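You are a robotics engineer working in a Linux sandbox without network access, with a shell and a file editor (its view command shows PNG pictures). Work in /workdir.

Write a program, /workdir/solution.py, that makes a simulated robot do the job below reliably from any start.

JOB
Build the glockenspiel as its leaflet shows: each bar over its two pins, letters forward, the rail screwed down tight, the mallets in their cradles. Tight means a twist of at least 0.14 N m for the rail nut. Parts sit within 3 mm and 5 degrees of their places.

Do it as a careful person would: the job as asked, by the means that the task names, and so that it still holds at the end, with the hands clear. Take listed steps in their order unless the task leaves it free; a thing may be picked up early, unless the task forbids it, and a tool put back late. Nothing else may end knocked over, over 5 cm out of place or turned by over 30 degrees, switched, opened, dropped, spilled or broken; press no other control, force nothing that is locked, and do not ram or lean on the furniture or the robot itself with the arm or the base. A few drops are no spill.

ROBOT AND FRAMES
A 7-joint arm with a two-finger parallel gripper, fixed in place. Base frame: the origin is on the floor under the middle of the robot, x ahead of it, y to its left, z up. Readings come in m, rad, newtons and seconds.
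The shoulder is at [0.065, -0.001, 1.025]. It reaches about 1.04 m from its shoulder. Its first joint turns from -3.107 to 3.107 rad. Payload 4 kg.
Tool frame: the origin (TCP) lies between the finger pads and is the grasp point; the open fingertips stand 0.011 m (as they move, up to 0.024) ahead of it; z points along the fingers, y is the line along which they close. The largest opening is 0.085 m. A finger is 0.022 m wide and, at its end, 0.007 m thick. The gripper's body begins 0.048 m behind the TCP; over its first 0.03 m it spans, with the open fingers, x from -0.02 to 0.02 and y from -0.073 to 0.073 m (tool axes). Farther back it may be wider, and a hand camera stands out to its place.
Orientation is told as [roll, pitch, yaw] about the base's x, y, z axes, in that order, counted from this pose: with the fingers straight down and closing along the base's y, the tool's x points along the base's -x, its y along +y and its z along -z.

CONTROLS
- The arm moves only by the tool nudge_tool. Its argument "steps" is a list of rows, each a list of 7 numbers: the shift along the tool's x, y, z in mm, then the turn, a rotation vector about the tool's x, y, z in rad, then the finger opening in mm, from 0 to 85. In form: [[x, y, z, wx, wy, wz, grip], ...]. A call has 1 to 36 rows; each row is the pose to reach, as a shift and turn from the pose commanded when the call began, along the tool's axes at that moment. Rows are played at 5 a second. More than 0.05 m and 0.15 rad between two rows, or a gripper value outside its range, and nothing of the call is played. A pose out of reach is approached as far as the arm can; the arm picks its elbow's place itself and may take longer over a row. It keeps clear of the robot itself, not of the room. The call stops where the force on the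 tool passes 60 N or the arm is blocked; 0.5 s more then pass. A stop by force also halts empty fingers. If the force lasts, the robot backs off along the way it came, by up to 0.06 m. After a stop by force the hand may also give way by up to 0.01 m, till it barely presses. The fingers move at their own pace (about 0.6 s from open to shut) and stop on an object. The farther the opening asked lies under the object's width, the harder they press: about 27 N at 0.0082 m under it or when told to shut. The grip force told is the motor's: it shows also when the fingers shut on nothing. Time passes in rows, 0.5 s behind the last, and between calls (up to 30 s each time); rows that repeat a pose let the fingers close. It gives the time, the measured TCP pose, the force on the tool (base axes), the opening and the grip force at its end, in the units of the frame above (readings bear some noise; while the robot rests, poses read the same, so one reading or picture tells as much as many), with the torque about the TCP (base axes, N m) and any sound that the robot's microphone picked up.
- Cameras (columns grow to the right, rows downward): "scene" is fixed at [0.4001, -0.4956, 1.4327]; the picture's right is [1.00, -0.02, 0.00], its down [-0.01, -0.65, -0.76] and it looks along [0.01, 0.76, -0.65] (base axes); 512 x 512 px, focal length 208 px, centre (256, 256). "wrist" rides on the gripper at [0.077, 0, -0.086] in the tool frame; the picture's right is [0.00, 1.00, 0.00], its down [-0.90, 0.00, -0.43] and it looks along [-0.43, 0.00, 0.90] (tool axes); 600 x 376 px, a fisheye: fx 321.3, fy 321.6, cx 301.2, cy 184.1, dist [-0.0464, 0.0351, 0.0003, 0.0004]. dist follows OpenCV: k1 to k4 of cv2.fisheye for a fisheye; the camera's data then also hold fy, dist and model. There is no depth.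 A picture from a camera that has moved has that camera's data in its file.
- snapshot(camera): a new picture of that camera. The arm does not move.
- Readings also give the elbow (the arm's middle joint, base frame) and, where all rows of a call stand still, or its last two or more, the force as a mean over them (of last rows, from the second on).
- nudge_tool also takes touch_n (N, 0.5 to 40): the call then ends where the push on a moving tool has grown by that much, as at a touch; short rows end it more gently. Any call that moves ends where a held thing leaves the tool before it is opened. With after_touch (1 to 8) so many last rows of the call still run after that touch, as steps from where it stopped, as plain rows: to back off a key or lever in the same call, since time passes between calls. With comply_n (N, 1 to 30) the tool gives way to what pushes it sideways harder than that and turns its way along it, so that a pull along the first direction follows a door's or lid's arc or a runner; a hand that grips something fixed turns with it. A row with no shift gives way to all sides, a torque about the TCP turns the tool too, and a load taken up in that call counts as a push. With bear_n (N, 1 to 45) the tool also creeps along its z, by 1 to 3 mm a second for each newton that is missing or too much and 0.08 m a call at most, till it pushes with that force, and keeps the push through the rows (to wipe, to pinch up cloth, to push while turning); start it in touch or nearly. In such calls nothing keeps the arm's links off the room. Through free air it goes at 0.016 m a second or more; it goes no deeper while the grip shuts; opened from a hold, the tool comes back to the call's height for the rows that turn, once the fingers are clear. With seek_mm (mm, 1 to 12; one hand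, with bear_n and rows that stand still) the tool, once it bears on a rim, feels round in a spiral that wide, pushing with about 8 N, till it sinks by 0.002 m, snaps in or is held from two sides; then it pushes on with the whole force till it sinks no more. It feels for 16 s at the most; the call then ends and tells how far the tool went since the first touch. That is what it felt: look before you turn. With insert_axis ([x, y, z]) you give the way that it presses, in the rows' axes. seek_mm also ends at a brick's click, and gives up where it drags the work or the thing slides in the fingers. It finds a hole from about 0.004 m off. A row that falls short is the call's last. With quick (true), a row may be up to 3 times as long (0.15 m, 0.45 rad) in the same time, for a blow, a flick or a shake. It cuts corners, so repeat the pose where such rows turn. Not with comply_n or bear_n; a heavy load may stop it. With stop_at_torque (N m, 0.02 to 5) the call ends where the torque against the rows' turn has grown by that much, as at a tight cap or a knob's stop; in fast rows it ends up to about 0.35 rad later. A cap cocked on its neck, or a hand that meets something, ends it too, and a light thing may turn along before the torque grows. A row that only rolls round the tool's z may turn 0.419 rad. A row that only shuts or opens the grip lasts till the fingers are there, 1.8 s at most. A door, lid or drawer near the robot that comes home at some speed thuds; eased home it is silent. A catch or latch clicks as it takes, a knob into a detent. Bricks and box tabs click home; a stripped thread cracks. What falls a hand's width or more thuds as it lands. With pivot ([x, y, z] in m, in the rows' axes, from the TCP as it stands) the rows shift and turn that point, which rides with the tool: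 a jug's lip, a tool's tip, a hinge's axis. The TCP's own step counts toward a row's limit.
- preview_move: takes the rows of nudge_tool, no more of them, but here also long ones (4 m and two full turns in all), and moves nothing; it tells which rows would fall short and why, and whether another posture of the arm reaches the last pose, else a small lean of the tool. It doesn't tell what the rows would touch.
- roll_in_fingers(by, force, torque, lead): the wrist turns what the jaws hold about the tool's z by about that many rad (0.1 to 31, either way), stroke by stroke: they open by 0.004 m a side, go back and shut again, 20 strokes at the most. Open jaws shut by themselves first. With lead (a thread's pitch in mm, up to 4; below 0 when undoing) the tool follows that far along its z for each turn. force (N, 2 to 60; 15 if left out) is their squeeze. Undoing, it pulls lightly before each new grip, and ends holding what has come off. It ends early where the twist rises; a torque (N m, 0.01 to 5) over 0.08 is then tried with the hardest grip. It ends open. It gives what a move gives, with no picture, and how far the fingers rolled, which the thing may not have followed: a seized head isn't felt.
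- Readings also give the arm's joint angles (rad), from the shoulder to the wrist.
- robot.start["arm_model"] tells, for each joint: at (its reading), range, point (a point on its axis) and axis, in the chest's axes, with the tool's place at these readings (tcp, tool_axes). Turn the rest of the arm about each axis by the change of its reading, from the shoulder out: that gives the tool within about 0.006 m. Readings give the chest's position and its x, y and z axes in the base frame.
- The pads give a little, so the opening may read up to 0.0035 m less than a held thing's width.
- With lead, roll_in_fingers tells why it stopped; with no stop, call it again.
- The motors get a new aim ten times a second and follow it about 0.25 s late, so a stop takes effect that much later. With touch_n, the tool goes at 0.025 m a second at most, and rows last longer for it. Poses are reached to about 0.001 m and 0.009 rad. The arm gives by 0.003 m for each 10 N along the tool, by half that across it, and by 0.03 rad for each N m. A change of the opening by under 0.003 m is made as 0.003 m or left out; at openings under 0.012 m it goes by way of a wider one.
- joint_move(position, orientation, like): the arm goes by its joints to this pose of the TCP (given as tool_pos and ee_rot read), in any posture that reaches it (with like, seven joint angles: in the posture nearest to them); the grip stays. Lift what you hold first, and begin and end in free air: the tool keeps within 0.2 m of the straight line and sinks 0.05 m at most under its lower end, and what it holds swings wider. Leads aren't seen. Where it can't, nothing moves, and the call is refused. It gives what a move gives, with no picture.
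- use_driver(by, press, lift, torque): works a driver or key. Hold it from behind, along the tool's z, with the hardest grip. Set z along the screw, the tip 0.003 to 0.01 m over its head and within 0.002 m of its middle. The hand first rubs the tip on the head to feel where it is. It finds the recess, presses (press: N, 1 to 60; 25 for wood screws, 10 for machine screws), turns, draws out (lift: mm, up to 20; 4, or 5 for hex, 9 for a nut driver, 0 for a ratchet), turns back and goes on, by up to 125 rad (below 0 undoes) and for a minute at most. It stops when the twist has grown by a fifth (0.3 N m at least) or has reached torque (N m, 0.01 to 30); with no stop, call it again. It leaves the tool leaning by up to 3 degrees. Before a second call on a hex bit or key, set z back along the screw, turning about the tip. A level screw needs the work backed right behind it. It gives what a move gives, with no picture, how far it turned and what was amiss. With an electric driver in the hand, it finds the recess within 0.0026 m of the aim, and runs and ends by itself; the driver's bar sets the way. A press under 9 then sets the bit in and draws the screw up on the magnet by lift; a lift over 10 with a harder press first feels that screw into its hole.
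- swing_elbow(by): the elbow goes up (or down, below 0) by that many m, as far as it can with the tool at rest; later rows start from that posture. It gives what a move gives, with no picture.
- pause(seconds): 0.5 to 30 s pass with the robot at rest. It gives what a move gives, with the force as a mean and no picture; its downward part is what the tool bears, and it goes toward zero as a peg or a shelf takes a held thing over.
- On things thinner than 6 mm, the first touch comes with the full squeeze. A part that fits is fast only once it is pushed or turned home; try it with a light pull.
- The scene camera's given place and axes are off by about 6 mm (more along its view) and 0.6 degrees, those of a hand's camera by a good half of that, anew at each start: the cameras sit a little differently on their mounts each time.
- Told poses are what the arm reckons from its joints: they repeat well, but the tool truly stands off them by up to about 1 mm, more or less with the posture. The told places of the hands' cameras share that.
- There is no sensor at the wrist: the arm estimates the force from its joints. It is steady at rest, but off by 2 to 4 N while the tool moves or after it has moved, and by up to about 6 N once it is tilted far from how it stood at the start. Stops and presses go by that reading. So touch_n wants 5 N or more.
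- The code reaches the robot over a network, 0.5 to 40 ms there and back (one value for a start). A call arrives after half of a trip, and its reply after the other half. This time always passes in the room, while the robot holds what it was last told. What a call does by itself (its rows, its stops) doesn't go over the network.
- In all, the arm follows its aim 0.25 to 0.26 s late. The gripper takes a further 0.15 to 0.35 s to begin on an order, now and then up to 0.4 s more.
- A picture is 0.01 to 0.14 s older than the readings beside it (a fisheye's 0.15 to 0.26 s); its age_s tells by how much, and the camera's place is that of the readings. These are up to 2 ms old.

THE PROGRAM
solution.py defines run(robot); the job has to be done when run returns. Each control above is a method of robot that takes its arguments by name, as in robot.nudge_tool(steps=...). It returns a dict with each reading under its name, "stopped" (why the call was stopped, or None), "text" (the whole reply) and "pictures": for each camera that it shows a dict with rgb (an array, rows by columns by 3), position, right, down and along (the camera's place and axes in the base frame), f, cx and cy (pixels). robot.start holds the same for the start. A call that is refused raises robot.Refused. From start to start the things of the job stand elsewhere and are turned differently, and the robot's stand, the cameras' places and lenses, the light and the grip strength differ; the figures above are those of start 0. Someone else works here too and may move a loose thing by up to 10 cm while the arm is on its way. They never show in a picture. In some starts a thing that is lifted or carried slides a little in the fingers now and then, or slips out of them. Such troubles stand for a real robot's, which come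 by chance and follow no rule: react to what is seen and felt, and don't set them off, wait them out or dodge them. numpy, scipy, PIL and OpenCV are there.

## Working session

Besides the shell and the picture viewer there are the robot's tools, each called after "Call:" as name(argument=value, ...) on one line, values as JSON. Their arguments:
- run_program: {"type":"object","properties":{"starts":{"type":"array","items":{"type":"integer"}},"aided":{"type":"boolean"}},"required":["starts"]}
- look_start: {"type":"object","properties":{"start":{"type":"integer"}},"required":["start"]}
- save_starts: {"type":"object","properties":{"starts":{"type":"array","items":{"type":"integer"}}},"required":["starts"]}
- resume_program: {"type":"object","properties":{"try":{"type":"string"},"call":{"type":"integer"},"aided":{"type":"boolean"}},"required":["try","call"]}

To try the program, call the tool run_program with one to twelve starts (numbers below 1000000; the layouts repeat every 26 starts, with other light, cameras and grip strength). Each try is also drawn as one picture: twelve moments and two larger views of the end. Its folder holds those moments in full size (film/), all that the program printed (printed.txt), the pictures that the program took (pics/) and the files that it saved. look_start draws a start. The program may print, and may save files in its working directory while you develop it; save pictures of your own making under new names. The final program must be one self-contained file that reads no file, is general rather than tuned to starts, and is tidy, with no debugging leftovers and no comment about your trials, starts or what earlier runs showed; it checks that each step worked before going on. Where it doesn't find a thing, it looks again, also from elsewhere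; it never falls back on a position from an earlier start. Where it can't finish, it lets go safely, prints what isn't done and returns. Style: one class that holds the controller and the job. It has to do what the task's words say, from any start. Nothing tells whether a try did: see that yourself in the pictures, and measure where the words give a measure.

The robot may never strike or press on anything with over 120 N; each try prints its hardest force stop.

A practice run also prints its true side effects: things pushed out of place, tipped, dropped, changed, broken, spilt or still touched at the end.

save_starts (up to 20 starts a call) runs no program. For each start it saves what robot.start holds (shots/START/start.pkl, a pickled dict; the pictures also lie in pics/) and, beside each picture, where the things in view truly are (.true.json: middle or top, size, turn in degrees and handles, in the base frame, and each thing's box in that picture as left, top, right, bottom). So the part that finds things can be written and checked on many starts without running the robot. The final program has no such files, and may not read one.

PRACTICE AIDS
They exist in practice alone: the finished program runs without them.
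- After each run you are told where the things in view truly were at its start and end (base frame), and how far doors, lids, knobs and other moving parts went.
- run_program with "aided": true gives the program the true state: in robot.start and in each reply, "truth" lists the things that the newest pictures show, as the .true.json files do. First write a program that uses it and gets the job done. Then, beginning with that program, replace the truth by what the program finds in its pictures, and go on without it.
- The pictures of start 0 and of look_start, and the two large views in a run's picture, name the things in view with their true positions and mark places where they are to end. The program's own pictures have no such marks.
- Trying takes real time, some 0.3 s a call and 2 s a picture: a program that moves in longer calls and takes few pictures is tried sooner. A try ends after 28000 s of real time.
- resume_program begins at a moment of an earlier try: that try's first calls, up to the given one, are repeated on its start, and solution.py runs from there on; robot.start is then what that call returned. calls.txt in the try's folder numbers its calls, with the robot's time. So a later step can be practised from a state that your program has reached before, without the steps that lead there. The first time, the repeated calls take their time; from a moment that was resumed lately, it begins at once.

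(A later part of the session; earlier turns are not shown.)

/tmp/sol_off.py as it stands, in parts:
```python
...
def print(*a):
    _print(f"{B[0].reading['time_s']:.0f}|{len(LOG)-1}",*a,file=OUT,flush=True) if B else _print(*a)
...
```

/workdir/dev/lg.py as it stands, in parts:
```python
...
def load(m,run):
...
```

Call:
run_program(starts=[110,111,112,113,114,115,116,117,118,119,120,121])

```text
start 110: the program ran to its end; ended at 1088 s after 673 calls; force stops 0; side effects: none; picture: runs/066_start110/film.png
truly, at the start (base frame, m): glockenspiel frame middle [0.538, 0.343, 0.756], turned -47.0 degrees; tone bar middle [0.26, 0.459, 0.742], turned -46.0 degrees; tone bar middle [0.759, -0.005, 0.742], turned -39.0 degrees; tone bar middle [0.638, 0.092, 0.742], turned -39.0 degrees; tone bar middle [0.187, 0.534, 0.742], turned -46.0 degrees; tone bar middle [0.678, 0.06, 0.742], turned -39.0 degrees; tone bar middle [0.296, 0.422, 0.742], turned -46.0 degrees; tone bar middle [0.719, 0.027, 0.742], turned -39.0 degrees; tone bar middle [0.223, 0.496, 0.742], turned -46.0 degrees; keeper rail middle [0.416, 0.204, 0.729], turned 127.0 degrees; mallet middle [0.373, 0.601, 0.744], turned -46.0 degrees; mallet middle [0.814, 0.182, 0.744], turned -39.0 degrees; rail nut middle [0.459, 0.649, 0.731], turned 75.0 degrees; rail nut middle [0.726, 0.188, 0.736], turned -121.0 degrees; parts rest middle [0.736, 0.09, 0.738], turned -39.0 degrees
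truly, at the end (base frame, m): glockenspiel frame middle [0.538, 0.343, 0.756], turned -47.0 degrees; tone bar middle [0.482, 0.44, 0.759], turned -47.0 degrees; tone bar middle [0.505, 0.419, 0.759], turned -47.0 degrees; tone bar middle [0.528, 0.398, 0.759], turned -47.0 degrees; tone bar middle [0.55, 0.375, 0.759], turned -47.0 degrees; tone bar middle [0.573, 0.354, 0.759], turned -46.0 degrees; tone bar middle [0.596, 0.333, 0.759], turned -47.0 degrees; tone bar middle [0.618, 0.312, 0.759], turned -47.0 degrees; tone bar middle [0.64, 0.29, 0.759], turned -47.0 degrees; keeper rail middle [0.587, 0.389, 0.772], turned 133.0 degrees; mallet middle [0.474, 0.277, 0.751], turned -47.0 degrees; mallet middle [0.492, 0.295, 0.751], turned -47.0 degrees; rail nut middle [0.487, 0.495, 0.782], turned 7.0 degrees; rail nut middle [0.687, 0.283, 0.782], turned -151.0 degrees; parts rest middle [0.284, 0.52, 0.738], turned -46.0 degrees; glockenspiel leaflet middle [0.733, 0.502, 0.858], turned -44.0 degrees
truly, parts that move: c six piano key turns from 0 (shut) to 3 (open) degrees: -0 at the start, -0 to -0 on the way, -0 at the end; a sharp five piano key turns from 0 (shut) to 3 (open) degrees: -0 at the start, -0 to -0 on the way, -0 at the end; b five piano key turns from 0 (shut) to 3 (open) degrees: -0 at the start, -0 to -0 on the way, -0 at the end; a five piano key turns from 0 (shut) to 3 (open) degrees: -0 at the start, -0 to -0 on the way, -0 at the end
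The left nut: the arm stopped on its way: stopped in row 7: the held thing left the tool; the commanded pose is now the measured one.
The glockenspiel is built.

start 111: the program ran to its end; ended at 1058 s after 647 calls; force stops 0; side effects: none; picture: runs/066_start111/film.png
truly, at the start (base frame, m): glockenspiel frame middle [0.58, 0.255, 0.756], turned -43.0 degrees; tone bar middle [0.339, 0.382, 0.742], turned -42.0 degrees; tone bar middle [0.773, -0.084, 0.742], turned -57.0 degrees; tone bar middle [0.689, 0.047, 0.742], turned -57.0 degrees; tone bar middle [0.262, 0.451, 0.742], turned -42.0 degrees; tone bar middle [0.717, 0.003, 0.742], turned -57.0 degrees; tone bar middle [0.378, 0.347, 0.742], turned -42.0 degrees; tone bar middle [0.745, -0.04, 0.742], turned -57.0 degrees; tone bar middle [0.301, 0.416, 0.742], turned -42.0 degrees; keeper rail middle [0.48, 0.144, 0.729], turned -48.0 degrees; mallet middle [0.443, 0.531, 0.744], turned -42.0 degrees; mallet middle [0.885, 0.076, 0.744], turned -57.0 degrees; rail nut middle [0.473, 0.604, 0.731], turned 112.0 degrees; rail nut middle [0.51, 0.037, 0.731], turned 145.0 degrees; parts rest middle [0.36, 0.444, 0.738], turned -42.0 degrees; glockenspiel leaflet middle [0.835, 0.406, 0.858], turned -47.0 degrees
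truly, at the end (base frame, m): glockenspiel frame middle [0.581, 0.254, 0.756], turned -43.0 degrees; tone bar middle [0.52, 0.348, 0.759], turned -43.0 degrees; tone bar middle [0.543, 0.328, 0.759], turned -44.0 degrees; tone bar middle [0.568, 0.309, 0.759], turned -43.0 degrees; tone bar middle [0.591, 0.288, 0.759], turned -43.0 degrees; tone bar middle [0.615, 0.269, 0.759], turned -43.0 degrees; tone bar middle [0.639, 0.249, 0.759], turned -43.0 degrees; tone bar middle [0.663, 0.229, 0.759], turned -43.0 degrees; tone bar middle [0.686, 0.208, 0.759], turned -43.0 degrees; keeper rail middle [0.626, 0.304, 0.772], turned -43.0 degrees; mallet middle [0.539, 0.204, 0.751], turned -43.0 degrees; mallet middle [0.521, 0.184, 0.751], turned -43.0 degrees; rail nut middle [0.52, 0.404, 0.782], turned 92.0 degrees; rail nut middle [0.733, 0.204, 0.782], turned 132.0 degrees; parts rest middle [0.36, 0.444, 0.738], turned -42.0 degrees; parts rest middle [0.782, 0.015, 0.738], turned -57.0 degrees
truly, parts that move: c six piano key turns from 0 (shut) to 3 (open) degrees: -0 at the start, -0 to -0 on the way, -0 at the end; a sharp five piano key turns from 0 (shut) to 3 (open) degrees: -0 at the start, -0 to -0 on the way, -0 at the end; b five piano key turns from 0 (shut) to 3 (open) degrees: -0 at the start, -0 to -0 on the way, -0 at the end
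The glockenspiel is built.

start 112: the program ran to its end; ended at 1156 s after 733 calls; force stops 0; side effects: none; picture: runs/066_start112/film.png
truly, at the start (base frame, m): glockenspiel frame middle [0.655, 0.303, 0.756], turned -49.0 degrees; tone bar middle [0.381, 0.425, 0.742], turned -45.0 degrees; tone bar middle [0.835, -0.029, 0.742], turned -45.0 degrees; tone bar middle [0.725, 0.081, 0.742], turned -45.0 degrees; tone bar middle [0.308, 0.498, 0.742], turned -45.0 degrees; tone bar middle [0.762, 0.044, 0.742], turned -45.0 degrees; tone bar middle [0.418, 0.388, 0.742], turned -45.0 degrees; tone bar middle [0.798, 0.008, 0.742], turned -45.0 degrees; tone bar middle [0.344, 0.462, 0.742], turned -45.0 degrees; keeper rail middle [0.491, 0.171, 0.729], turned -47.0 degrees; mallet middle [0.493, 0.568, 0.744], turned -45.0 degrees; mallet middle [0.91, 0.151, 0.744], turned -45.0 degrees; rail nut middle [0.267, 0.511, 0.731], turned -71.0 degrees; rail nut middle [0.904, -0.034, 0.731], turned -125.0 degrees
truly, at the end (base frame, m): glockenspiel frame middle [0.653, 0.304, 0.756], turned -50.0 degrees; tone bar middle [0.603, 0.404, 0.759], turned -50.0 degrees; tone bar middle [0.624, 0.381, 0.759], turned -49.0 degrees; tone bar middle [0.646, 0.359, 0.759], turned -50.0 degrees; tone bar middle [0.667, 0.336, 0.759], turned -49.0 degrees; tone bar middle [0.688, 0.314, 0.759], turned -49.0 degrees; tone bar middle [0.71, 0.291, 0.759], turned -50.0 degrees; tone bar middle [0.731, 0.269, 0.759], turned -49.0 degrees; tone bar middle [0.752, 0.247, 0.759], turned -50.0 degrees; keeper rail middle [0.704, 0.347, 0.772], turned -50.0 degrees; mallet middle [0.586, 0.242, 0.751], turned -50.0 degrees; mallet middle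 [0.605, 0.259, 0.751], turned -50.0 degrees; rail nut middle [0.61, 0.459, 0.782], turned -131.0 degrees; rail nut middle [0.799, 0.236, 0.782], turned -145.0 degrees; parts rest middle [0.405, 0.486, 0.738], turned -45.0 degrees; glockenspiel leaflet middle [0.793, 0.503, 0.858], turned -45.0 degrees
truly, parts that move: c six piano key turns from 0 (shut) to 3 (open) degrees: -0 at the start, -0 to -0 on the way, -0 at the end; a sharp five piano key turns from 0 (shut) to 3 (open) degrees: -0 at the start, -0 to -0 on the way, -0 at the end; b five piano key turns from 0 (shut) to 3 (open) degrees: -0 at the start, -0 to -0 on the way, -0 at the end
The teal bar: the arm stopped on its way: stopped in row 10: the held thing left the tool; the commanded pose is now the measured one.
The glockenspiel is built.

start 113: the program ran to its end; ended at 1067 s after 664 calls; force stops 0; side effects: none; picture: runs/066_start113/film.png
truly, at the start (base frame, m): glockenspiel frame middle [0.612, 0.251, 0.756], turned -45.0 degrees; tone bar middle [0.334, 0.39, 0.742], turned -48.0 degrees; tone bar middle [0.785, -0.091, 0.742], turned -48.0 degrees; tone bar middle [0.681, 0.025, 0.742], turned -48.0 degrees; tone bar middle [0.264, 0.467, 0.742], turned -48.0 degrees; tone bar middle [0.716, -0.014, 0.742], turned -48.0 degrees; tone bar middle [0.369, 0.352, 0.742], turned -48.0 degrees; tone bar middle [0.751, -0.053, 0.742], turned -48.0 degrees; tone bar middle [0.299, 0.429, 0.742], turned -48.0 degrees; keeper rail middle [0.484, 0.145, 0.729], turned -43.0 degrees; mallet middle [0.452, 0.528, 0.744], turned -48.0 degrees; mallet middle [0.871, 0.084, 0.744], turned -48.0 degrees; rail nut middle [0.453, 0.126, 0.731], turned 131.0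 degrees; rail nut middle [0.845, 0.054, 0.736], turned -66.0 degrees; parts rest middle [0.778, 0.007, 0.738], turned -48.0 degrees
truly, at the end (base frame, m): glockenspiel frame middle [0.612, 0.251, 0.756], turned -46.0 degrees; tone bar middle [0.555, 0.347, 0.759], turned -45.0 degrees; tone bar middle [0.578, 0.327, 0.759], turned -45.0 degrees; tone bar middle [0.601, 0.306, 0.759], turned -45.0 degrees; tone bar middle [0.623, 0.285, 0.759], turned -45.0 degrees; tone bar middle [0.647, 0.264, 0.759], turned -46.0 degrees; tone bar middle [0.67, 0.244, 0.759], turned -45.0 degrees; tone bar middle [0.692, 0.222, 0.759], turned -45.0 degrees; tone bar middle [0.715, 0.2, 0.759], turned -45.0 degrees; keeper rail middle [0.659, 0.299, 0.772], turned -46.0 degrees; mallet middle [0.549, 0.185, 0.751], turned -46.0 degrees; mallet middle [0.567, 0.203, 0.751], turned -46.0 degrees; rail nut middle [0.558, 0.403, 0.782], turned 97.0 degrees; rail nut middle [0.762, 0.194, 0.782], turned -92.0 degrees; parts rest middle [0.779, 0.007, 0.738], turned -48.0 degrees; parts rest middle [0.361, 0.45, 0.738], turned -48.0 degrees
truly, parts that move: c six piano key turns from 0 (shut) to 3 (open) degrees: -0 at the start, -0 to -0 on the way, -0 at the end; b five piano key turns from 0 (shut) to 3 (open) degrees: -0 at the start, -0 to -0 on the way, -0 at the end; e five piano key turns from 0 (shut) to 3 (open) degrees: -0 at the start, -0 to -0 on the way, -0 at the end
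The glockenspiel is built.

start 114: the program ran to its end; ended at 1024 s after 633 calls; force stops 0; side effects: none; picture: runs/066_start114/film.png
truly, at the start (base frame, m): glockenspiel frame middle [0.544, 0.323, 0.756], turned -45.0 degrees; tone bar middle [0.281, 0.458, 0.742], turned -45.0 degrees; tone bar middle [0.746, 0.023, 0.742], turned -46.0 degrees; tone bar middle [0.637, 0.134, 0.742], turned -46.0 degrees; tone bar middle [0.207, 0.531, 0.742], turned -45.0 degrees; tone bar middle [0.674, 0.097, 0.742], turned -46.0 degrees; tone bar middle [0.318, 0.421, 0.742], turned -45.0 degrees; tone bar middle [0.71, 0.06, 0.742], turned -46.0 degrees; tone bar middle [0.244, 0.495, 0.742], turned -45.0 degrees; keeper rail middle [0.397, 0.191, 0.729], turned 131.0 degrees; mallet middle [0.392, 0.602, 0.744], turned -45.0 degrees; mallet middle [0.823, 0.202, 0.744], turned -46.0 degrees; rail nut middle [0.338, 0.32, 0.731], turned 145.0 degrees; parts rest middle [0.305, 0.519, 0.738], turned -45.0 degrees; glockenspiel leaflet middle [0.726, 0.519, 0.858], turned -45.0 degrees
truly, at the end (base frame, m): glockenspiel frame middle [0.544, 0.323, 0.756], turned -46.0 degrees; tone bar middle [0.487, 0.419, 0.759], turned -46.0 degrees; tone bar middle [0.51, 0.398, 0.759], turned -46.0 degrees; tone bar middle [0.534, 0.377, 0.759], turned -46.0 degrees; tone bar middle [0.555, 0.357, 0.759], turned -46.0 degrees; tone bar middle [0.578, 0.335, 0.759], turned -45.0 degrees; tone bar middle [0.602, 0.314, 0.759], turned -46.0 degrees; tone bar middle [0.624, 0.293, 0.759], turned -45.0 degrees; tone bar middle [0.647, 0.272, 0.759], turned -45.0 degrees; keeper rail middle [0.592, 0.369, 0.772], turned 134.0 degrees; mallet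 middle [0.481, 0.257, 0.751], turned -45.0 degrees; mallet middle [0.499, 0.274, 0.751], turned -46.0 degrees; rail nut middle [0.49, 0.474, 0.782], turned 113.0 degrees; rail nut middle [0.694, 0.266, 0.782], turned -149.0 degrees; parts rest middle [0.735, 0.121, 0.738], turned -46.0 degrees; parts rest middle [0.305, 0.519, 0.738], turned -45.0 degrees
truly, parts that move: c six piano key turns from 0 (shut) to 3 (open) degrees: -0 at the start, -0 to -0 on the way, -0 at the end; b five piano key turns from 0 (shut) to 3 (open) degrees: -0 at the start, -0 to -0 on the way, -0 at the end; a sharp five piano key turns from 0 (shut) to 3 (open) degrees: -0 at the start, -0 to -0 on the way, -0 at the end
The glockenspiel is built.

start 115: the program ran to its end; ended at 1111 s after 704 calls; force stops 0; side effects: none; picture: runs/066_start115/film.png
truly, at the start (base frame, m): glockenspiel frame middle [0.589, 0.305, 0.756], turned -47.0 degrees; tone bar middle [0.314, 0.43, 0.742], turned -45.0 degrees; tone bar middle [0.785, -0.053, 0.742], turned -46.0 degrees; tone bar middle [0.677, 0.059, 0.742], turned -46.0 degrees; tone bar middle [0.24, 0.503, 0.742], turned -45.0 degrees; tone bar middle [0.713, 0.022, 0.742], turned -46.0 degrees; tone bar middle [0.351, 0.393, 0.742], turned -45.0 degrees; tone bar middle [0.749, -0.015, 0.742], turned -46.0 degrees; tone bar middle [0.277, 0.467, 0.742], turned -45.0 degrees; keeper rail middle [0.487, 0.155, 0.729], turned -54.0 degrees; mallet middle [0.425, 0.574, 0.744], turned -45.0 degrees; mallet middle [0.863, 0.126, 0.744], turned -46.0 degrees; rail nut middle [0.18, 0.402, 0.731], turned 14.0 degrees; rail nut middle [0.878, 0.221, 0.731], turned 93.0 degrees; glockenspiel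 leaflet middle [0.757, 0.474, 0.858], turned -46.0 degrees; parts rest middle [0.338, 0.491, 0.738], turned -45.0 degrees
truly, at the end (base frame, m): glockenspiel frame middle [0.59, 0.301, 0.756], turned -48.0 degrees; tone bar middle [0.537, 0.4, 0.759], turned -48.0 degrees; tone bar middle [0.559, 0.379, 0.759], turned -48.0 degrees; tone bar middle [0.581, 0.357, 0.759], turned -48.0 degrees; tone bar middle [0.603, 0.334, 0.759], turned -48.0 degrees; tone bar middle [0.625, 0.313, 0.759], turned -48.0 degrees; tone bar middle [0.647, 0.291, 0.759], turned -48.0 degrees; tone bar middle [0.67, 0.269, 0.759], turned -49.0 degrees; tone bar middle [0.691, 0.247, 0.759], turned -48.0 degrees; keeper rail middle [0.64, 0.346, 0.772], turned -48.0 degrees; mallet middle [0.525, 0.238, 0.751], turned -48.0 degrees; mallet middle [0.544, 0.255, 0.751], turned -48.0 degrees; rail nut middle [0.543, 0.455, 0.782], turned -14.0 degrees; rail nut middle [0.738, 0.238, 0.782], turned 21.0 degrees; glockenspiel leaflet middle [0.757, 0.474, 0.858], turned -46.0 degrees; parts rest middle [0.338, 0.491, 0.738], turned -45.0 degrees
truly, parts that move: a sharp five piano key turns from 0 (shut) to 3 (open) degrees: -0 at the start, -0 to -0 on the way, -0 at the end; g sharp five piano key turns from 0 (shut) to 3 (open) degrees: -0 at the start, -0 to -0 on the way, -0 at the end; c six piano key turns from 0 (shut) to 3 (open) degrees: -0 at the start, -0 to -0 on the way, -0 at the end; b five piano key turns from 0 (shut) to 3 (open) degrees: -0 at the start, -0 to -0 on the way, -0 at the end; a five piano key turns from 0 (shut) to 3 (open) degrees: -0 at the start, -0 to -0 on the way, -0 at the end
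The glockenspiel is built.

start 116: the program ran to its end; ended at 1089 s after 664 calls; force stops 0; side effects: none; picture: runs/066_start116/film.png
truly, at the start (base frame, m): glockenspiel frame middle [0.587, 0.164, 0.756], turned -43.0 degrees; tone bar middle [0.363, 0.321, 0.742], turned -45.0 degrees; tone bar middle [0.797, -0.16, 0.742], turned -47.0 degrees; tone bar middle [0.691, -0.046, 0.742], turned -47.0 degrees; tone bar middle [0.289, 0.395, 0.742], turned -45.0 degrees; tone bar middle [0.727, -0.084, 0.742], turned -47.0 degrees; tone bar middle [0.399, 0.285, 0.742], turned -45.0 degrees; tone bar middle [0.762, -0.122, 0.742], turned -47.0 degrees; tone bar middle [0.326, 0.358, 0.742], turned -45.0 degrees; keeper rail middle [0.482, 0.057, 0.729], turned -48.0 degrees; mallet middle [0.475, 0.465, 0.744], turned -45.0 degrees; mallet middle [0.88, 0.017, 0.744], turned -47.0 degrees; rail nut middle [0.536, 0.525, 0.731], turned 53.0 degrees; parts rest middle [0.387, 0.382, 0.738], turned -45.0 degrees; glockenspiel leaflet middle [0.812, 0.35, 0.858], turned -44.0 degrees
truly, at the end (base frame, m): glockenspiel frame middle [0.587, 0.164, 0.756], turned -44.0 degrees; tone bar middle [0.526, 0.258, 0.759], turned -43.0 degrees; tone bar middle [0.551, 0.239, 0.759], turned -43.0 degrees; tone bar middle [0.574, 0.219, 0.759], turned -43.0 degrees; tone bar middle [0.598, 0.198, 0.759], turned -43.0 degrees; tone bar middle [0.621, 0.179, 0.759], turned -44.0 degrees; tone bar middle [0.645, 0.158, 0.759], turned -43.0 degrees; tone bar middle [0.669, 0.139, 0.759], turned -43.0 degrees; tone bar middle [0.692, 0.117, 0.759], turned -43.0 degrees; keeper rail middle [0.633, 0.213, 0.772], turned -44.0 degrees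; mallet middle [0.544, 0.114, 0.751], turned -44.0 degrees; mallet middle [0.527, 0.096, 0.751], turned -44.0 degrees; rail nut middle [0.528, 0.314, 0.782], turned 28.0 degrees; rail nut middle [0.739, 0.113, 0.782], turned 51.0 degrees; parts rest middle [0.789, -0.062, 0.738], turned -47.0 degrees; parts rest middle [0.387, 0.382, 0.738], turned -45.0 degrees
truly, parts that move: c six piano key turns from 0 (shut) to 3 (open) degrees: -0 at the start, -0 to -0 on the way, -0 at the end; a sharp five piano key turns from 0 (shut) to 3 (open) degrees: -0 at the start, -0 to -0 on the way, -0 at the end; b five piano key turns from 0 (shut) to 3 (open) degrees: -0 at the start, -0 to -0 on the way, -0 at the end; b four piano key turns from 0 (shut) to 3 (open) degrees: -0 at the start, -0 to -0 on the way, -0 at the end; a sharp four piano key turns from 0 (shut) to 3 (open) degrees: -0 at the start, -0 to -0 on the way, -0 at the end; a five piano key turns from 0 (shut) to 3 (open) degrees: -0 at the start, -0 to -0 on the way, -0 at the end
The blue bar: the arm stopped on its way: stopped in row 17: the held thing left the tool; the commanded pose is now the measured one.
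The glockenspiel is built.

start 117: the program ran to its end; ended at 1040 s after 645 calls; force stops 0; side effects: none; picture: runs/066_start117/film.png
truly, at the start (base frame, m): glockenspiel frame middle [0.581, 0.23, 0.756], turned -48.0 degrees; tone bar middle [0.31, 0.354, 0.742], turned -45.0 degrees; tone bar middle [0.778, -0.122, 0.742], turned -37.0 degrees; tone bar middle [0.653, -0.029, 0.742], turned -37.0 degrees; tone bar middle [0.237, 0.428, 0.742], turned -45.0 degrees; tone bar middle [0.694, -0.06, 0.742], turned -37.0 degrees; tone bar middle [0.347, 0.317, 0.742], turned -45.0 degrees; tone bar middle [0.736, -0.091, 0.742], turned -37.0 degrees; tone bar middle [0.274, 0.391, 0.742], turned -45.0 degrees; keeper rail middle [0.434, 0.083, 0.729], turned -50.0 degrees; mallet middle [0.422, 0.498, 0.744], turned -45.0 degrees; mallet middle [0.826, 0.067, 0.744], turned -37.0 degrees; rail nut middle [0.465, 0.549, 0.731], turned -92.0 degrees; rail nut middle [0.976, 0.057, 0.731], turned -172.0 degrees; parts rest middle [0.751, -0.028, 0.738], turned -37.0 degrees
truly, at the end (base frame, m): glockenspiel frame middle [0.58, 0.231, 0.756], turned -48.0 degrees; tone bar middle [0.528, 0.33, 0.759], turned -48.0 degrees; tone bar middle [0.551, 0.308, 0.759], turned -48.0 degrees; tone bar middle [0.573, 0.286, 0.759], turned -48.0 degrees; tone bar middle [0.594, 0.264, 0.759], turned -47.0 degrees; tone bar middle [0.616, 0.243, 0.759], turned -48.0 degrees; tone bar middle [0.639, 0.22, 0.759], turned -48.0 degrees; tone bar middle [0.66, 0.199, 0.759], turned -48.0 degrees; tone bar middle [0.681, 0.176, 0.759], turned -48.0 degrees; keeper rail middle [0.631, 0.276, 0.772], turned -48.0 degrees; mallet middle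 [0.515, 0.167, 0.751], turned -48.0 degrees; mallet middle [0.534, 0.185, 0.751], turned -48.0 degrees; rail nut middle [0.533, 0.385, 0.782], turned -111.0 degrees; rail nut middle [0.728, 0.167, 0.782], turned 116.0 degrees; glockenspiel leaflet middle [0.746, 0.396, 0.858], turned -46.0 degrees; parts rest middle [0.335, 0.415, 0.738], turned -45.0 degrees
truly, parts that move: c six piano key turns from 0 (shut) to 3 (open) degrees: -0 at the start, -0 to -0 on the way, -0 at the end; a sharp five piano key turns from 0 (shut) to 3 (open) degrees: -0 at the start, -0 to -0 on the way, -0 at the end; b five piano key turns from 0 (shut) to 3 (open) degrees: -0 at the start, -0 to -0 on the way, -0 at the end
The glockenspiel is built.

start 118: the program ran to its end; ended at 1302 s after 811 calls; force stops 0; side effects: none; picture: runs/066_start118/film.png
truly, at the start (base frame, m): glockenspiel frame middle [0.482, 0.36, 0.756], turned -46.0 degrees; tone bar middle [0.25, 0.497, 0.742], turned -43.0 degrees; tone bar middle [0.711, 0.039, 0.742], turned -42.0 degrees; tone bar middle [0.595, 0.143, 0.742], turned -42.0 degrees; tone bar middle [0.173, 0.567, 0.742], turned -43.0 degrees; tone bar middle [0.634, 0.108, 0.742], turned -42.0 degrees; tone bar middle [0.288, 0.461, 0.742], turned -43.0 degrees; tone bar middle [0.673, 0.074, 0.742], turned -42.0 degrees; tone bar middle [0.212, 0.532, 0.742], turned -43.0 degrees; keeper rail middle [0.387, 0.248, 0.729], turned -41.0 degrees; mallet middle [0.356, 0.644, 0.744], turned -43.0 degrees; mallet middle [0.776, 0.223, 0.744], turned -42.0 degrees; rail nut middle [0.369, 0.525, 0.736], turned 1.0 degrees; rail nut middle [0.497, 0.076, 0.731], turned -43.0 degrees; parts rest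 middle [0.271, 0.558, 0.738], turned -43.0 degrees; c six piano key middle [0.015, 0.747, 0.794], turned to -0.0 degrees (shut 0.0, open 3.0)
truly, at the end (base frame, m): glockenspiel frame middle [0.482, 0.36, 0.756], turned -46.0 degrees; tone bar middle [0.426, 0.457, 0.759], turned -46.0 degrees; tone bar middle [0.449, 0.436, 0.759], turned -46.0 degrees; tone bar middle [0.472, 0.415, 0.759], turned -47.0 degrees; tone bar middle [0.494, 0.394, 0.759], turned -46.0 degrees; tone bar middle [0.517, 0.372, 0.759], turned -47.0 degrees; tone bar middle [0.539, 0.351, 0.759], turned -46.0 degrees; tone bar middle [0.562, 0.33, 0.759], turned -47.0 degrees; tone bar middle [0.584, 0.309, 0.759], turned -46.0 degrees; keeper rail middle [0.53, 0.407, 0.772], turned -47.0 degrees; mallet middle [0.418, 0.295, 0.751], turned -46.0 degrees; mallet middle [0.437, 0.312, 0.751], turned -46.0 degrees; rail nut middle [0.43, 0.512, 0.782], turned -25.0 degrees; rail nut middle [0.631, 0.301, 0.782], turned -66.0 degrees; parts rest middle [0.272, 0.559, 0.738], turned -43.0 degrees; parts rest middle [0.694, 0.136, 0.738], turned -42.0 degrees
truly, parts that move: c six piano key turns from 0 (shut) to 3 (open) degrees: -0 at the start, -0 to -0 on the way, -0 at the end; a sharp five piano key turns from 0 (shut) to 3 (open) degrees: -0 at the start, -0 to -0 on the way, -0 at the end; b five piano key turns from 0 (shut) to 3 (open) degrees: -0 at the start, -0 to -0 on the way, -0 at the end
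The red bar: the arm stopped on its way: stopped in row 6: the held thing left the tool; the commanded pose is now the measured one.
The orange bar: stopped in row 5: the held thing left the tool; the commanded pose is now the measured one.
The orange bar: the arm stopped on its way: stopped in row 10: the held thing left the tool; the commanded pose is now the measured one.
The yellow bar: it is not where it was.
The blue bar: the arm stopped on its way: stopped in row 4: the held thing left the tool; the commanded pose is now the measured one.
The blue bar: there was no room for the fingers.
The blue bar: there was no room for the fingers.
The purple bar: the arm stopped on its way: stopped in row 15: the held thing left the tool; the commanded pose is now the measured one.
The purple bar: stopped in row 5: the held thing left the tool; the commanded pose is now the measured one.
The glockenspiel is built.

start 119: the program ran to its end; ended at 1149 s after 729 calls; force stops 0; side effects: none; picture: runs/066_start119/film.png
truly, at the start (base frame, m): glockenspiel frame middle [0.6, 0.336, 0.756], turned -44.0 degrees; tone bar middle [0.364, 0.466, 0.742], turned -43.0 degrees; tone bar middle [0.827, -0.005, 0.742], turned -45.0 degrees; tone bar middle [0.716, 0.105, 0.742], turned -45.0 degrees; tone bar middle [0.288, 0.537, 0.742], turned -43.0 degrees; tone bar middle [0.753, 0.068, 0.742], turned -45.0 degrees; tone bar middle [0.402, 0.43, 0.742], turned -43.0 degrees; tone bar middle [0.79, 0.031, 0.742], turned -45.0 degrees; tone bar middle [0.326, 0.502, 0.742], turned -43.0 degrees; keeper rail middle [0.468, 0.19, 0.729], turned -45.0 degrees; mallet middle [0.471, 0.613, 0.744], turned -43.0 degrees; mallet middle [0.901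, 0.175, 0.744], turned -45.0 degrees; rail nut middle [0.188, 0.462, 0.731], turned 110.0 degrees; rail nut middle [0.791, 0.188, 0.736], turned -31.0 degrees; parts rest middle [0.386, 0.528, 0.738], turned -43.0 degrees; c six piano key middle [0.122, 0.711, 0.794], turned to -0.0 degrees (shut 0.0, open 3.0)
truly, at the end (base frame, m): glockenspiel frame middle [0.599, 0.336, 0.756], turned -45.0 degrees; tone bar middle [0.54, 0.431, 0.759], turned -45.0 degrees; tone bar middle [0.563, 0.411, 0.759], turned -45.0 degrees; tone bar middle [0.588, 0.39, 0.759], turned -45.0 degrees; tone bar middle [0.61, 0.37, 0.759], turned -45.0 degrees; tone bar middle [0.633, 0.349, 0.759], turned -45.0 degrees; tone bar middle [0.657, 0.328, 0.759], turned -45.0 degrees; tone bar middle [0.68, 0.308, 0.759], turned -45.0 degrees; tone bar middle [0.703, 0.287, 0.759], turned -44.0 degrees; keeper rail middle [0.646, 0.384, 0.772], turned -45.0 degrees; mallet middle [0.537, 0.268, 0.751], turned -45.0 degrees; mallet middle [0.555, 0.287, 0.751], turned -45.0 degrees; rail nut middle [0.543, 0.486, 0.782], turned 86.0 degrees; rail nut middle [0.75, 0.281, 0.782], turned -47.0 degrees; parts rest middle [0.386, 0.528, 0.738], turned -43.0 degrees; glockenspiel leaflet middle [0.8, 0.51, 0.858], turned -45.0 degrees
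truly, parts that move: c six piano key turns from 0 (shut) to 3 (open) degrees: -0 at the start, -0 to -0 on the way, -0 at the end; a sharp five piano key turns from 0 (shut) to 3 (open) degrees: -0 at the start, -0 to -0 on the way, -0 at the end; b five piano key turns from 0 (shut) to 3 (open) degrees: -0 at the start, -0 to -0 on the way, -0 at the end; a sharp four piano key turns from 0 (shut) to 3 (open) degrees: -0 at the start, -0 to -0 on the way, -0 at the end
The red bar: the arm stopped on its way: stopped in row 4: the held thing left the tool; the commanded pose is now the measured one.
The teal bar: the arm stopped on its way: stopped in row 7: the held thing left the tool; the commanded pose is now the measured one.
The glockenspiel is built.

start 120: the program ran to its end; ended at 1091 s after 677 calls; force stops 0; side effects: none; picture: runs/066_start120/film.png
truly, at the start (base frame, m): glockenspiel frame middle [0.644, 0.369, 0.756], turned -44.0 degrees; tone bar middle [0.39, 0.521, 0.742], turned -46.0 degrees; tone bar middle [0.855, 0.016, 0.742], turned -43.0 degrees; tone bar middle [0.741, 0.123, 0.742], turned -43.0 degrees; tone bar middle [0.318, 0.596, 0.742], turned -46.0 degrees; tone bar middle [0.779, 0.087, 0.742], turned -43.0 degrees; tone bar middle [0.426, 0.483, 0.742], turned -46.0 degrees; tone bar middle [0.817, 0.052, 0.742], turned -43.0 degrees; tone bar middle [0.354, 0.558, 0.742], turned -46.0 degrees; keeper rail middle [0.527, 0.206, 0.729], turned -48.0 degrees; mallet middle [0.505, 0.662, 0.744], turned -46.0 degrees; mallet middle [0.924, 0.198, 0.744], turned -43.0 degrees; rail nut middle [0.492, 0.558, 0.736], turned -129.0 degrees; rail nut middle [0.558, 0.254, 0.731], turned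 65.0 degrees
truly, at the end (base frame, m): glockenspiel frame middle [0.642, 0.37, 0.756], turned -44.0 degrees; tone bar middle [0.582, 0.464, 0.759], turned -44.0 degrees; tone bar middle [0.606, 0.445, 0.759], turned -44.0 degrees; tone bar middle [0.629, 0.424, 0.759], turned -44.0 degrees; tone bar middle [0.652, 0.404, 0.759], turned -44.0 degrees; tone bar middle [0.676, 0.384, 0.759], turned -44.0 degrees; tone bar middle [0.7, 0.364, 0.759], turned -44.0 degrees; tone bar middle [0.724, 0.344, 0.759], turned -44.0 degrees; tone bar middle [0.746, 0.323, 0.759], turned -44.0 degrees; keeper rail middle [0.688, 0.419, 0.772], turned -44.0 degrees; mallet middle [0.582, 0.301, 0.751], turned -44.0 degrees; mallet middle [0.599, 0.321, 0.751], turned -44.0 degrees; rail nut middle [0.584, 0.52, 0.782], turned -168.0 degrees; rail nut middle [0.794, 0.317, 0.782], turned 5.0 degrees; glockenspiel leaflet middle [0.854, 0.5, 0.858], turned -46.0 degrees; parts rest middle [0.416, 0.582, 0.738], turned -46.0 degrees
truly, parts that move: c six piano key turns from 0 (shut) to 3 (open) degrees: -0 at the start, -0 to -0 on the way, -0 at the end; a sharp five piano key turns from 0 (shut) to 3 (open) degrees: -0 at the start, -0 to -0 on the way, -0 at the end; b five piano key turns from 0 (shut) to 3 (open) degrees: -0 at the start, -0 to -0 on the way, -0 at the end
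The glockenspiel is built.

start 121: the program ran to its end; ended at 1139 s after 706 calls; force stops 0; side effects: none; picture: runs/066_start121/film.png
truly, at the start (base frame, m): glockenspiel frame middle [0.605, 0.253, 0.756], turned -40.0 degrees; tone bar middle [0.33, 0.364, 0.742], turned -45.0 degrees; tone bar middle [0.812, -0.076, 0.742], turned -49.0 degrees; tone bar middle [0.71, 0.042, 0.742], turned -49.0 degrees; tone bar middle [0.257, 0.438, 0.742], turned -45.0 degrees; tone bar middle [0.744, 0.003, 0.742], turned -49.0 degrees; tone bar middle [0.367, 0.327, 0.742], turned -45.0 degrees; tone bar middle [0.778, -0.037, 0.742], turned -49.0 degrees; tone bar middle [0.294, 0.401, 0.742], turned -45.0 degrees; keeper rail middle [0.505, 0.127, 0.729], turned -44.0 degrees; mallet middle [0.442, 0.508, 0.744], turned -45.0 degrees; mallet middle [0.9, 0.098, 0.744], turned -49.0 degrees; rail nut middle [0.243, 0.492, 0.731], turned 164.0 degrees; rail nut middle [0.485, 0.082, 0.731], turned -136.0 degrees; parts rest middle [0.354, 0.425, 0.738], turned -45.0 degrees; glockenspiel leaflet middle [0.776, 0.446, 0.858], turned -44.0 degrees
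truly, at the end (base frame, m): glockenspiel frame middle [0.604, 0.253, 0.756], turned -40.0 degrees; tone bar middle [0.538, 0.343, 0.759], turned -39.0 degrees; tone bar middle [0.563, 0.324, 0.759], turned -40.0 degrees; tone bar middle [0.588, 0.308, 0.759], turned -40.0 degrees; tone bar middle [0.613, 0.287, 0.759], turned -40.0 degrees; tone bar middle [0.637, 0.27, 0.759], turned -40.0 degrees; tone bar middle [0.663, 0.251, 0.759], turned -40.0 degrees; tone bar middle [0.688, 0.233, 0.759], turned -40.0 degrees; tone bar middle [0.713, 0.214, 0.759], turned -40.0 degrees; keeper rail middle [0.647, 0.305, 0.772], turned -40.0 degrees; mallet middle [0.549, 0.18, 0.751], turned -40.0 degrees; mallet middle [0.566, 0.201, 0.751], turned -40.0 degrees; rail nut middle [0.535, 0.399, 0.782], turned 116.0 degrees; rail nut middle [0.76, 0.212, 0.782], turned -171.0 degrees; parts rest middle [0.807, 0.023, 0.738], turned -49.0 degrees; parts rest middle [0.354, 0.425, 0.738], turned -45.0 degrees
truly, parts that move: c six piano key turns from 0 (shut) to 3 (open) degrees: -0 at the start, -0 to -0 on the way, -0 at the end
The pink bar: it does not lie well in the fingers.
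The front mallet: it does not sit in its place.
The glockenspiel is built.
```

```bash
cd /workdir/runs; grep -h " screw " 063*/dev.txt | awk '{printf "%s %s %s | ", $1,$3,$4; for(i=NF-6;i<=NF;i++) printf "%s ", $i; print ""}' | head -8; python - <<'E'
import pickle,glob,numpy as np
out=[]
for f in sorted(glob.glob('06[23]*/plays.pkl')):
    P=pickle.load(open(f,'rb'))
    # group strokes
    groups=[];last=-99
    for i,p in enumerate(P):
        if 'stop_at_torque' in p['k']:
            if not groups or p['t']-P[last]['t']>15: groups.append([])
            groups[-1].append(p); last=i
    row=[]
    for g in groups:
        T=np.array([p['T'][2] for p in g]); n=len(T)
        row.append(f"free {np.median(T[:n//2]):+.2f} end {T[-8:].max():+.2f}")
    print(f.split('/')[0],row)
E
```

```text
710|85 2.2 7.0 | 0.0 0.0 0.0 0.0 0.0S 1.5 0.4S 
1043|97 1.8 6.6 | 0.0 0.0 0.0 0.0 0.0 0.4S 1.5 
692|82 2.2 7.4 | 0.0 0.0 0.0 0.0S 0.0S 0.0S 0.0S 
1032|94 2.2 7.4 | 0.0 0.0 0.0 0.4 0.0S 0.0S 0.0S 
598|66 2.2 7.0 | 0.0 0.0 0.0 0.0 0.0S 0.5S 0.0S 
928|78 2.2 7.0 | 0.0 0.0 0.0 0.0 1.7 0.5 0.5 
624|67 1.8 6.9 | 0.0 0.0 0.0 0.0 0.0S 0.6S 0.7 
975|79 1.5 6.2 | 0.0 0.0 0.0 0.0 0.0 1.7 0.7 
062_start74 ['free -0.14 end +0.18', 'free -0.14 end +0.22']
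062_start75 ['free +0.09 end +0.37', 'free +0.11 end +0.34']
062_start76 ['free +0.12 end +0.53', 'free +0.04 end +0.18']
062_start77 ['free -0.03 end +0.06', 'free -0.09 end +0.10']
062_start79 ['free +0.07 end +0.16', 'free +0.05 end +0.29']
062_start80 ['free +0.06 end +0.47', 'free +0.04 end +0.36']
062_start81 []
062_start82 ['free +0.06 end +0.32', 'free +0.08 end +0.29']
063_start83 ['free +0.06 end +0.28', 'free +0.10 end +0.20']
063_start84 ['free +0.00 end +0.17', 'free +0.04 end +0.30']
063_start85 ['free -0.02 end +0.18', 'free +0.04 end +0.32']
063_start86 ['free +0.07 end +0.23', 'free +0.15 end +0.58']
063_start87 ['free -0.14 end +0.09', 'free -0.11 end +0.04']
063_start88 ['free -0.04 end +0.25', 'free -0.08 end +0.13']
063_start89 ['free +0.01 end +0.26', 'free +0.04 end +0.19', 'free -0.01 end +0.27']
063_start90 ['free +0.16 end +0.39', 'free +0.19 end +0.39']
063_start91 ['free -0.05 end +0.25', 'free -0.04 end +0.22']
063_start92 ['free -0.05 end +0.32', 'free -0.04 end +0.23']
```

```bash
cd /workdir/runs; grep -h " screw " 062_start77/dev.txt 062_start79/dev.txt 063_start87/dev.txt| cut -c1-200; python - <<'E'
import pickle,glob,numpy as np
np.set_printoptions(suppress=True,precision=2,linewidth=200)
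for f in ('062_start77','063_start87'):
    P=pickle.load(open(f+'/plays.pkl','rb'))
    groups=[];last=-99
    for i,p in enumerate(P):
        if 'stop_at_torque' in p['k']:
            if not groups or p['t']-P[last]['t']>15: groups.append([])
            groups[-1].append(i); last=i
    g=groups[0]
    for i in range(g[-12],g[-1]+2):
        p=P[i]; print(f[-2:],round(p['t']),'S' if 'stop_at_torque' in p['k'] else ' ',np.array(p['T']),np.array(p['F']),p['w'],(p['why'] or '')[:100])
E
```

```text
620|69    screw 2.2 7.4 0.0 0.0 0.0 0.0 0.0 0.0 0.0 0.0 0.0 0.0 0.0 0.0 0.0 0.0 0.0 0.0 0.0 0.0S 0.0S 0.0S 0.0S
950|81    screw 1.8 6.9 0.0 0.0 0.0 0.0 0.0 0.0 0.0 0.0 0.0 0.0 0.0 0.0 0.0 0.0 0.0 0.0 0.0 0.0 0.0 0.0 0.0 0.0S 0.0S 0.4S
605|66    screw 2.2 7.4 0.0 0.0 0.0 0.0 0.0 0.0 0.0 0.0 0.0 0.0 0.0 0.0 0.0 0.0 0.0 0.0 0.0 0.0S 0.0S 0.0S 0.0S
962|78    screw 1.8 7.2 0.0 0.0 0.0 0.0 0.0 0.0 0.0 0.0 0.0 0.0 0.0 0.0 0.0 0.0 0.0 0.0 0.0 0.0 0.0 0.0 0.0 0.0S 0.0S 0.0S 0.0S
603|66    screw 2.2 6.7 0.0 0.0 0.0 0.0 0.0 0.0 0.0 0.0 0.0 0.0 0.0 0.0 0.0 0.0 0.0 0.0 0.0 1.0S 1.3
956|78    screw 1.8 6.9 0.0 0.0 0.0 0.0 0.0 0.0 0.0 0.0 0.0 0.0 0.0 0.0 0.0 0.0 0.0 0.0 0.0 0.0 0.0 0.0 0.0 1.6 0.0S 1.0
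77 578 S [-0.17  0.09 -0.1 ] [-2.7 -0.6 -0.3] 0.0216 
77 579 S [-0.07 -0.07 -0.03] [-3.2 -1.3  1.9] 0.0216 
77 580 S [-0.07 -0.08  0.01] [-1.   0.4  0.3] 0.0212 
77 581   [-0.02 -0.02  0.01] [0.3 0.3 0.6] 0.0292 
77 586   [-0.23 -0.08 -0.06] [-0.9  0.7  0.7] 0.0292 
77 586   [ 0.01 -0.24 -0.03] [-1.3 -0.2 -0.6] 0.0292 
77 588   [ 0.07 -0.26 -0.07] [-0.7  0.4  0. ] 0.022 
77 589 S [-0.15  0.06  0.03] [-0.3  0.5 -0.1] 0.022 
77 591 S [-0.26 -0.09 -0.07] [-0.5  1.1  0.8] 0.0212 
77 593 S [-0.1  -0.03 -0.2 ] [-1.4  0.8 -1.5] 0.0204 stopped in row 4: the torque grew by the amount asked; the commanded pose is now the measured one
77 594   [-0.19 -0.06 -0.06] [-0.9  0.6 -1.6] 0.0296 
77 596   [-0.05 -0.08 -0.11] [-0.3  0.1 -0.4] 0.0296 
77 597   [-0.07 -0.08 -0.11] [-0.3  0.2 -0.4] 0.0296 
77 599   [-0.05  0.07 -0.09] [-1.2 -1.2  1.2] 0.0216 
77 600 S [-0.14  0.05 -0.04] [-0.2  1.   0.1] 0.0204 
77 601 S [ 0.1  -0.07 -0.21] [-0.3 -0.7  1.1] 0.0204 stopped in row 3: the torque grew by the amount asked; the commanded pose is now the measured one
77 602   [0.07 0.05 0.  ] [ 0.3 -0.3 -0.1] 0.0296 
77 604   [ 0.07  0.3  -0.04] [ 1.  -0.9 -0.5] 0.0296 
77 605   [ 0.07  0.27 -0.04] [ 1.  -0.8 -0.5] 0.0296 
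77 606   [0.09 0.38 0.  ] [ 0.9 -1.6  0.6] 0.0216 
77 608 S [-0.33 -0.16 -0.22] [-0.7  0.5  0.5] 0.0208 
77 609 S [-0.05 -0.14  0.06] [ 0.1 -0.6 -0.8] 0.0204 stopped in row 3: the torque grew by the amount asked; the commanded pose is now the measured one
77 610   [-0.02 -0.1   0.01] [ 0.1 -0.5 -1.2] 0.0296 
77 612   [-0.05 -0.2  -0.04] [-1.3 -0.5 -0.7] 0.0296 
77 613   [-0.05 -0.19 -0.04] [-1.2 -0.5 -0.8] 0.0296 
77 614   [ 0.01 -0.45  0.06] [-1.6 -0.8  0.3] 0.0216 
77 616 S [-0.12 -0.04 -0.14] [-0.6 -0.4  0.5] 0.0208 
77 617 S [-0.27 -0.19  0.02] [ 0.   0.3 -0.5] 0.0204 stopped in row 3: the torque grew by the amount asked; the commanded pose is now the measured one
77 618   [-0.13 -0.14 -0.1 ] [-0.3 -0.1 -0.5] 0.0296 
87 562 S [ 0.03 -0.03  0.01] [-2.4  0.3  0.2] 0.0221 
87 564 S [ 0.08  0.13 -0.14] [-1.2 -0.3 -0.6] 0.0221 
87 564 S [ 0.06  0.23 -0.06] [-1.9  0.9 -1.2] 0.0221 
87 566   [ 0.08  0.06 -0.14] [ 0.7 -0.9 -1.8] 0.0288 
87 570   [ 0.03  0.06 -0.01] [ 0.7 -0.2 -0.7] 0.0288 
87 571   [ 0.09  0.06 -0.05] [ 1.  -0.8 -0.8] 0.0288 
87 572   [-0.1   0.12 -0.13] [ 2.9  0.9 -0.9] 0.0211 
87 574 S [-0.1   0.29 -0.01] [ 4.2 -0.2 -0.9] 0.0205 
87 575 S [-0.02  0.29 -0.28] [ 2.5 -0.3 -1.2] 0.0205 
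87 577 S [ 0.07 -0.11 -0.05] [-0.2 -0.6 -1.1] 0.0205 
87 578 S [ 0.21  0.23 -0.07] [-0.9  0.7 -0.5] 0.0205 
87 579 S [-0.17  0.15 -0.04] [-0.3  2.7 -0.7] 0.0205 
87 580   [ 0.02  0.31 -0.14] [ 1.1 -0.2 -0.4] 0.0294 
87 584   [-0.02  0.13 -0.14] [ 1.1 -1.  -1.2] 0.0294 
87 585   [-0.04  0.12 -0.14] [ 1.1 -0.9 -1.4] 0.0294 
87 587   [ 0.17  0.04 -0.09] [ 1.6 -1.1 -0.5] 0.0211 
87 588 S [-0.06  0.07 -0.14] [1.4 0.2 0.1] 0.0211 
87 590 S [-0.21 -0.09  0.09] [-0.3  0.4 -0.6] 0.0221 stopped in row 4: the torque grew by the amount asked; the commanded pose is now the measured one
87 591   [-0.09 -0.04  0.08] [-0.1  0.  -0.7] 0.0288 
87 593   [ 0.22 -0.04 -0.1 ] [ 0.7 -0.8 -1.1] 0.0288 
87 594   [-0.07  0.19 -0.17] [ 1.3  0.3 -0.3] 0.0288 
87 596   [-0.05  0.22 -0.11] [2.1 0.2 0. ] 0.0218 
87 597 S [ 0.04  0.17 -0.2 ] [-1.2 -1.6 -0.3] 0.0208 
87 600 S [-0.13 -0.03 -0.01] [ 0.4  0.6 -1.6] 0.0221 
87 601   [-0.17 -0.05 -0.15] [ 0.2  0.3 -1.4] 0.0288 
```

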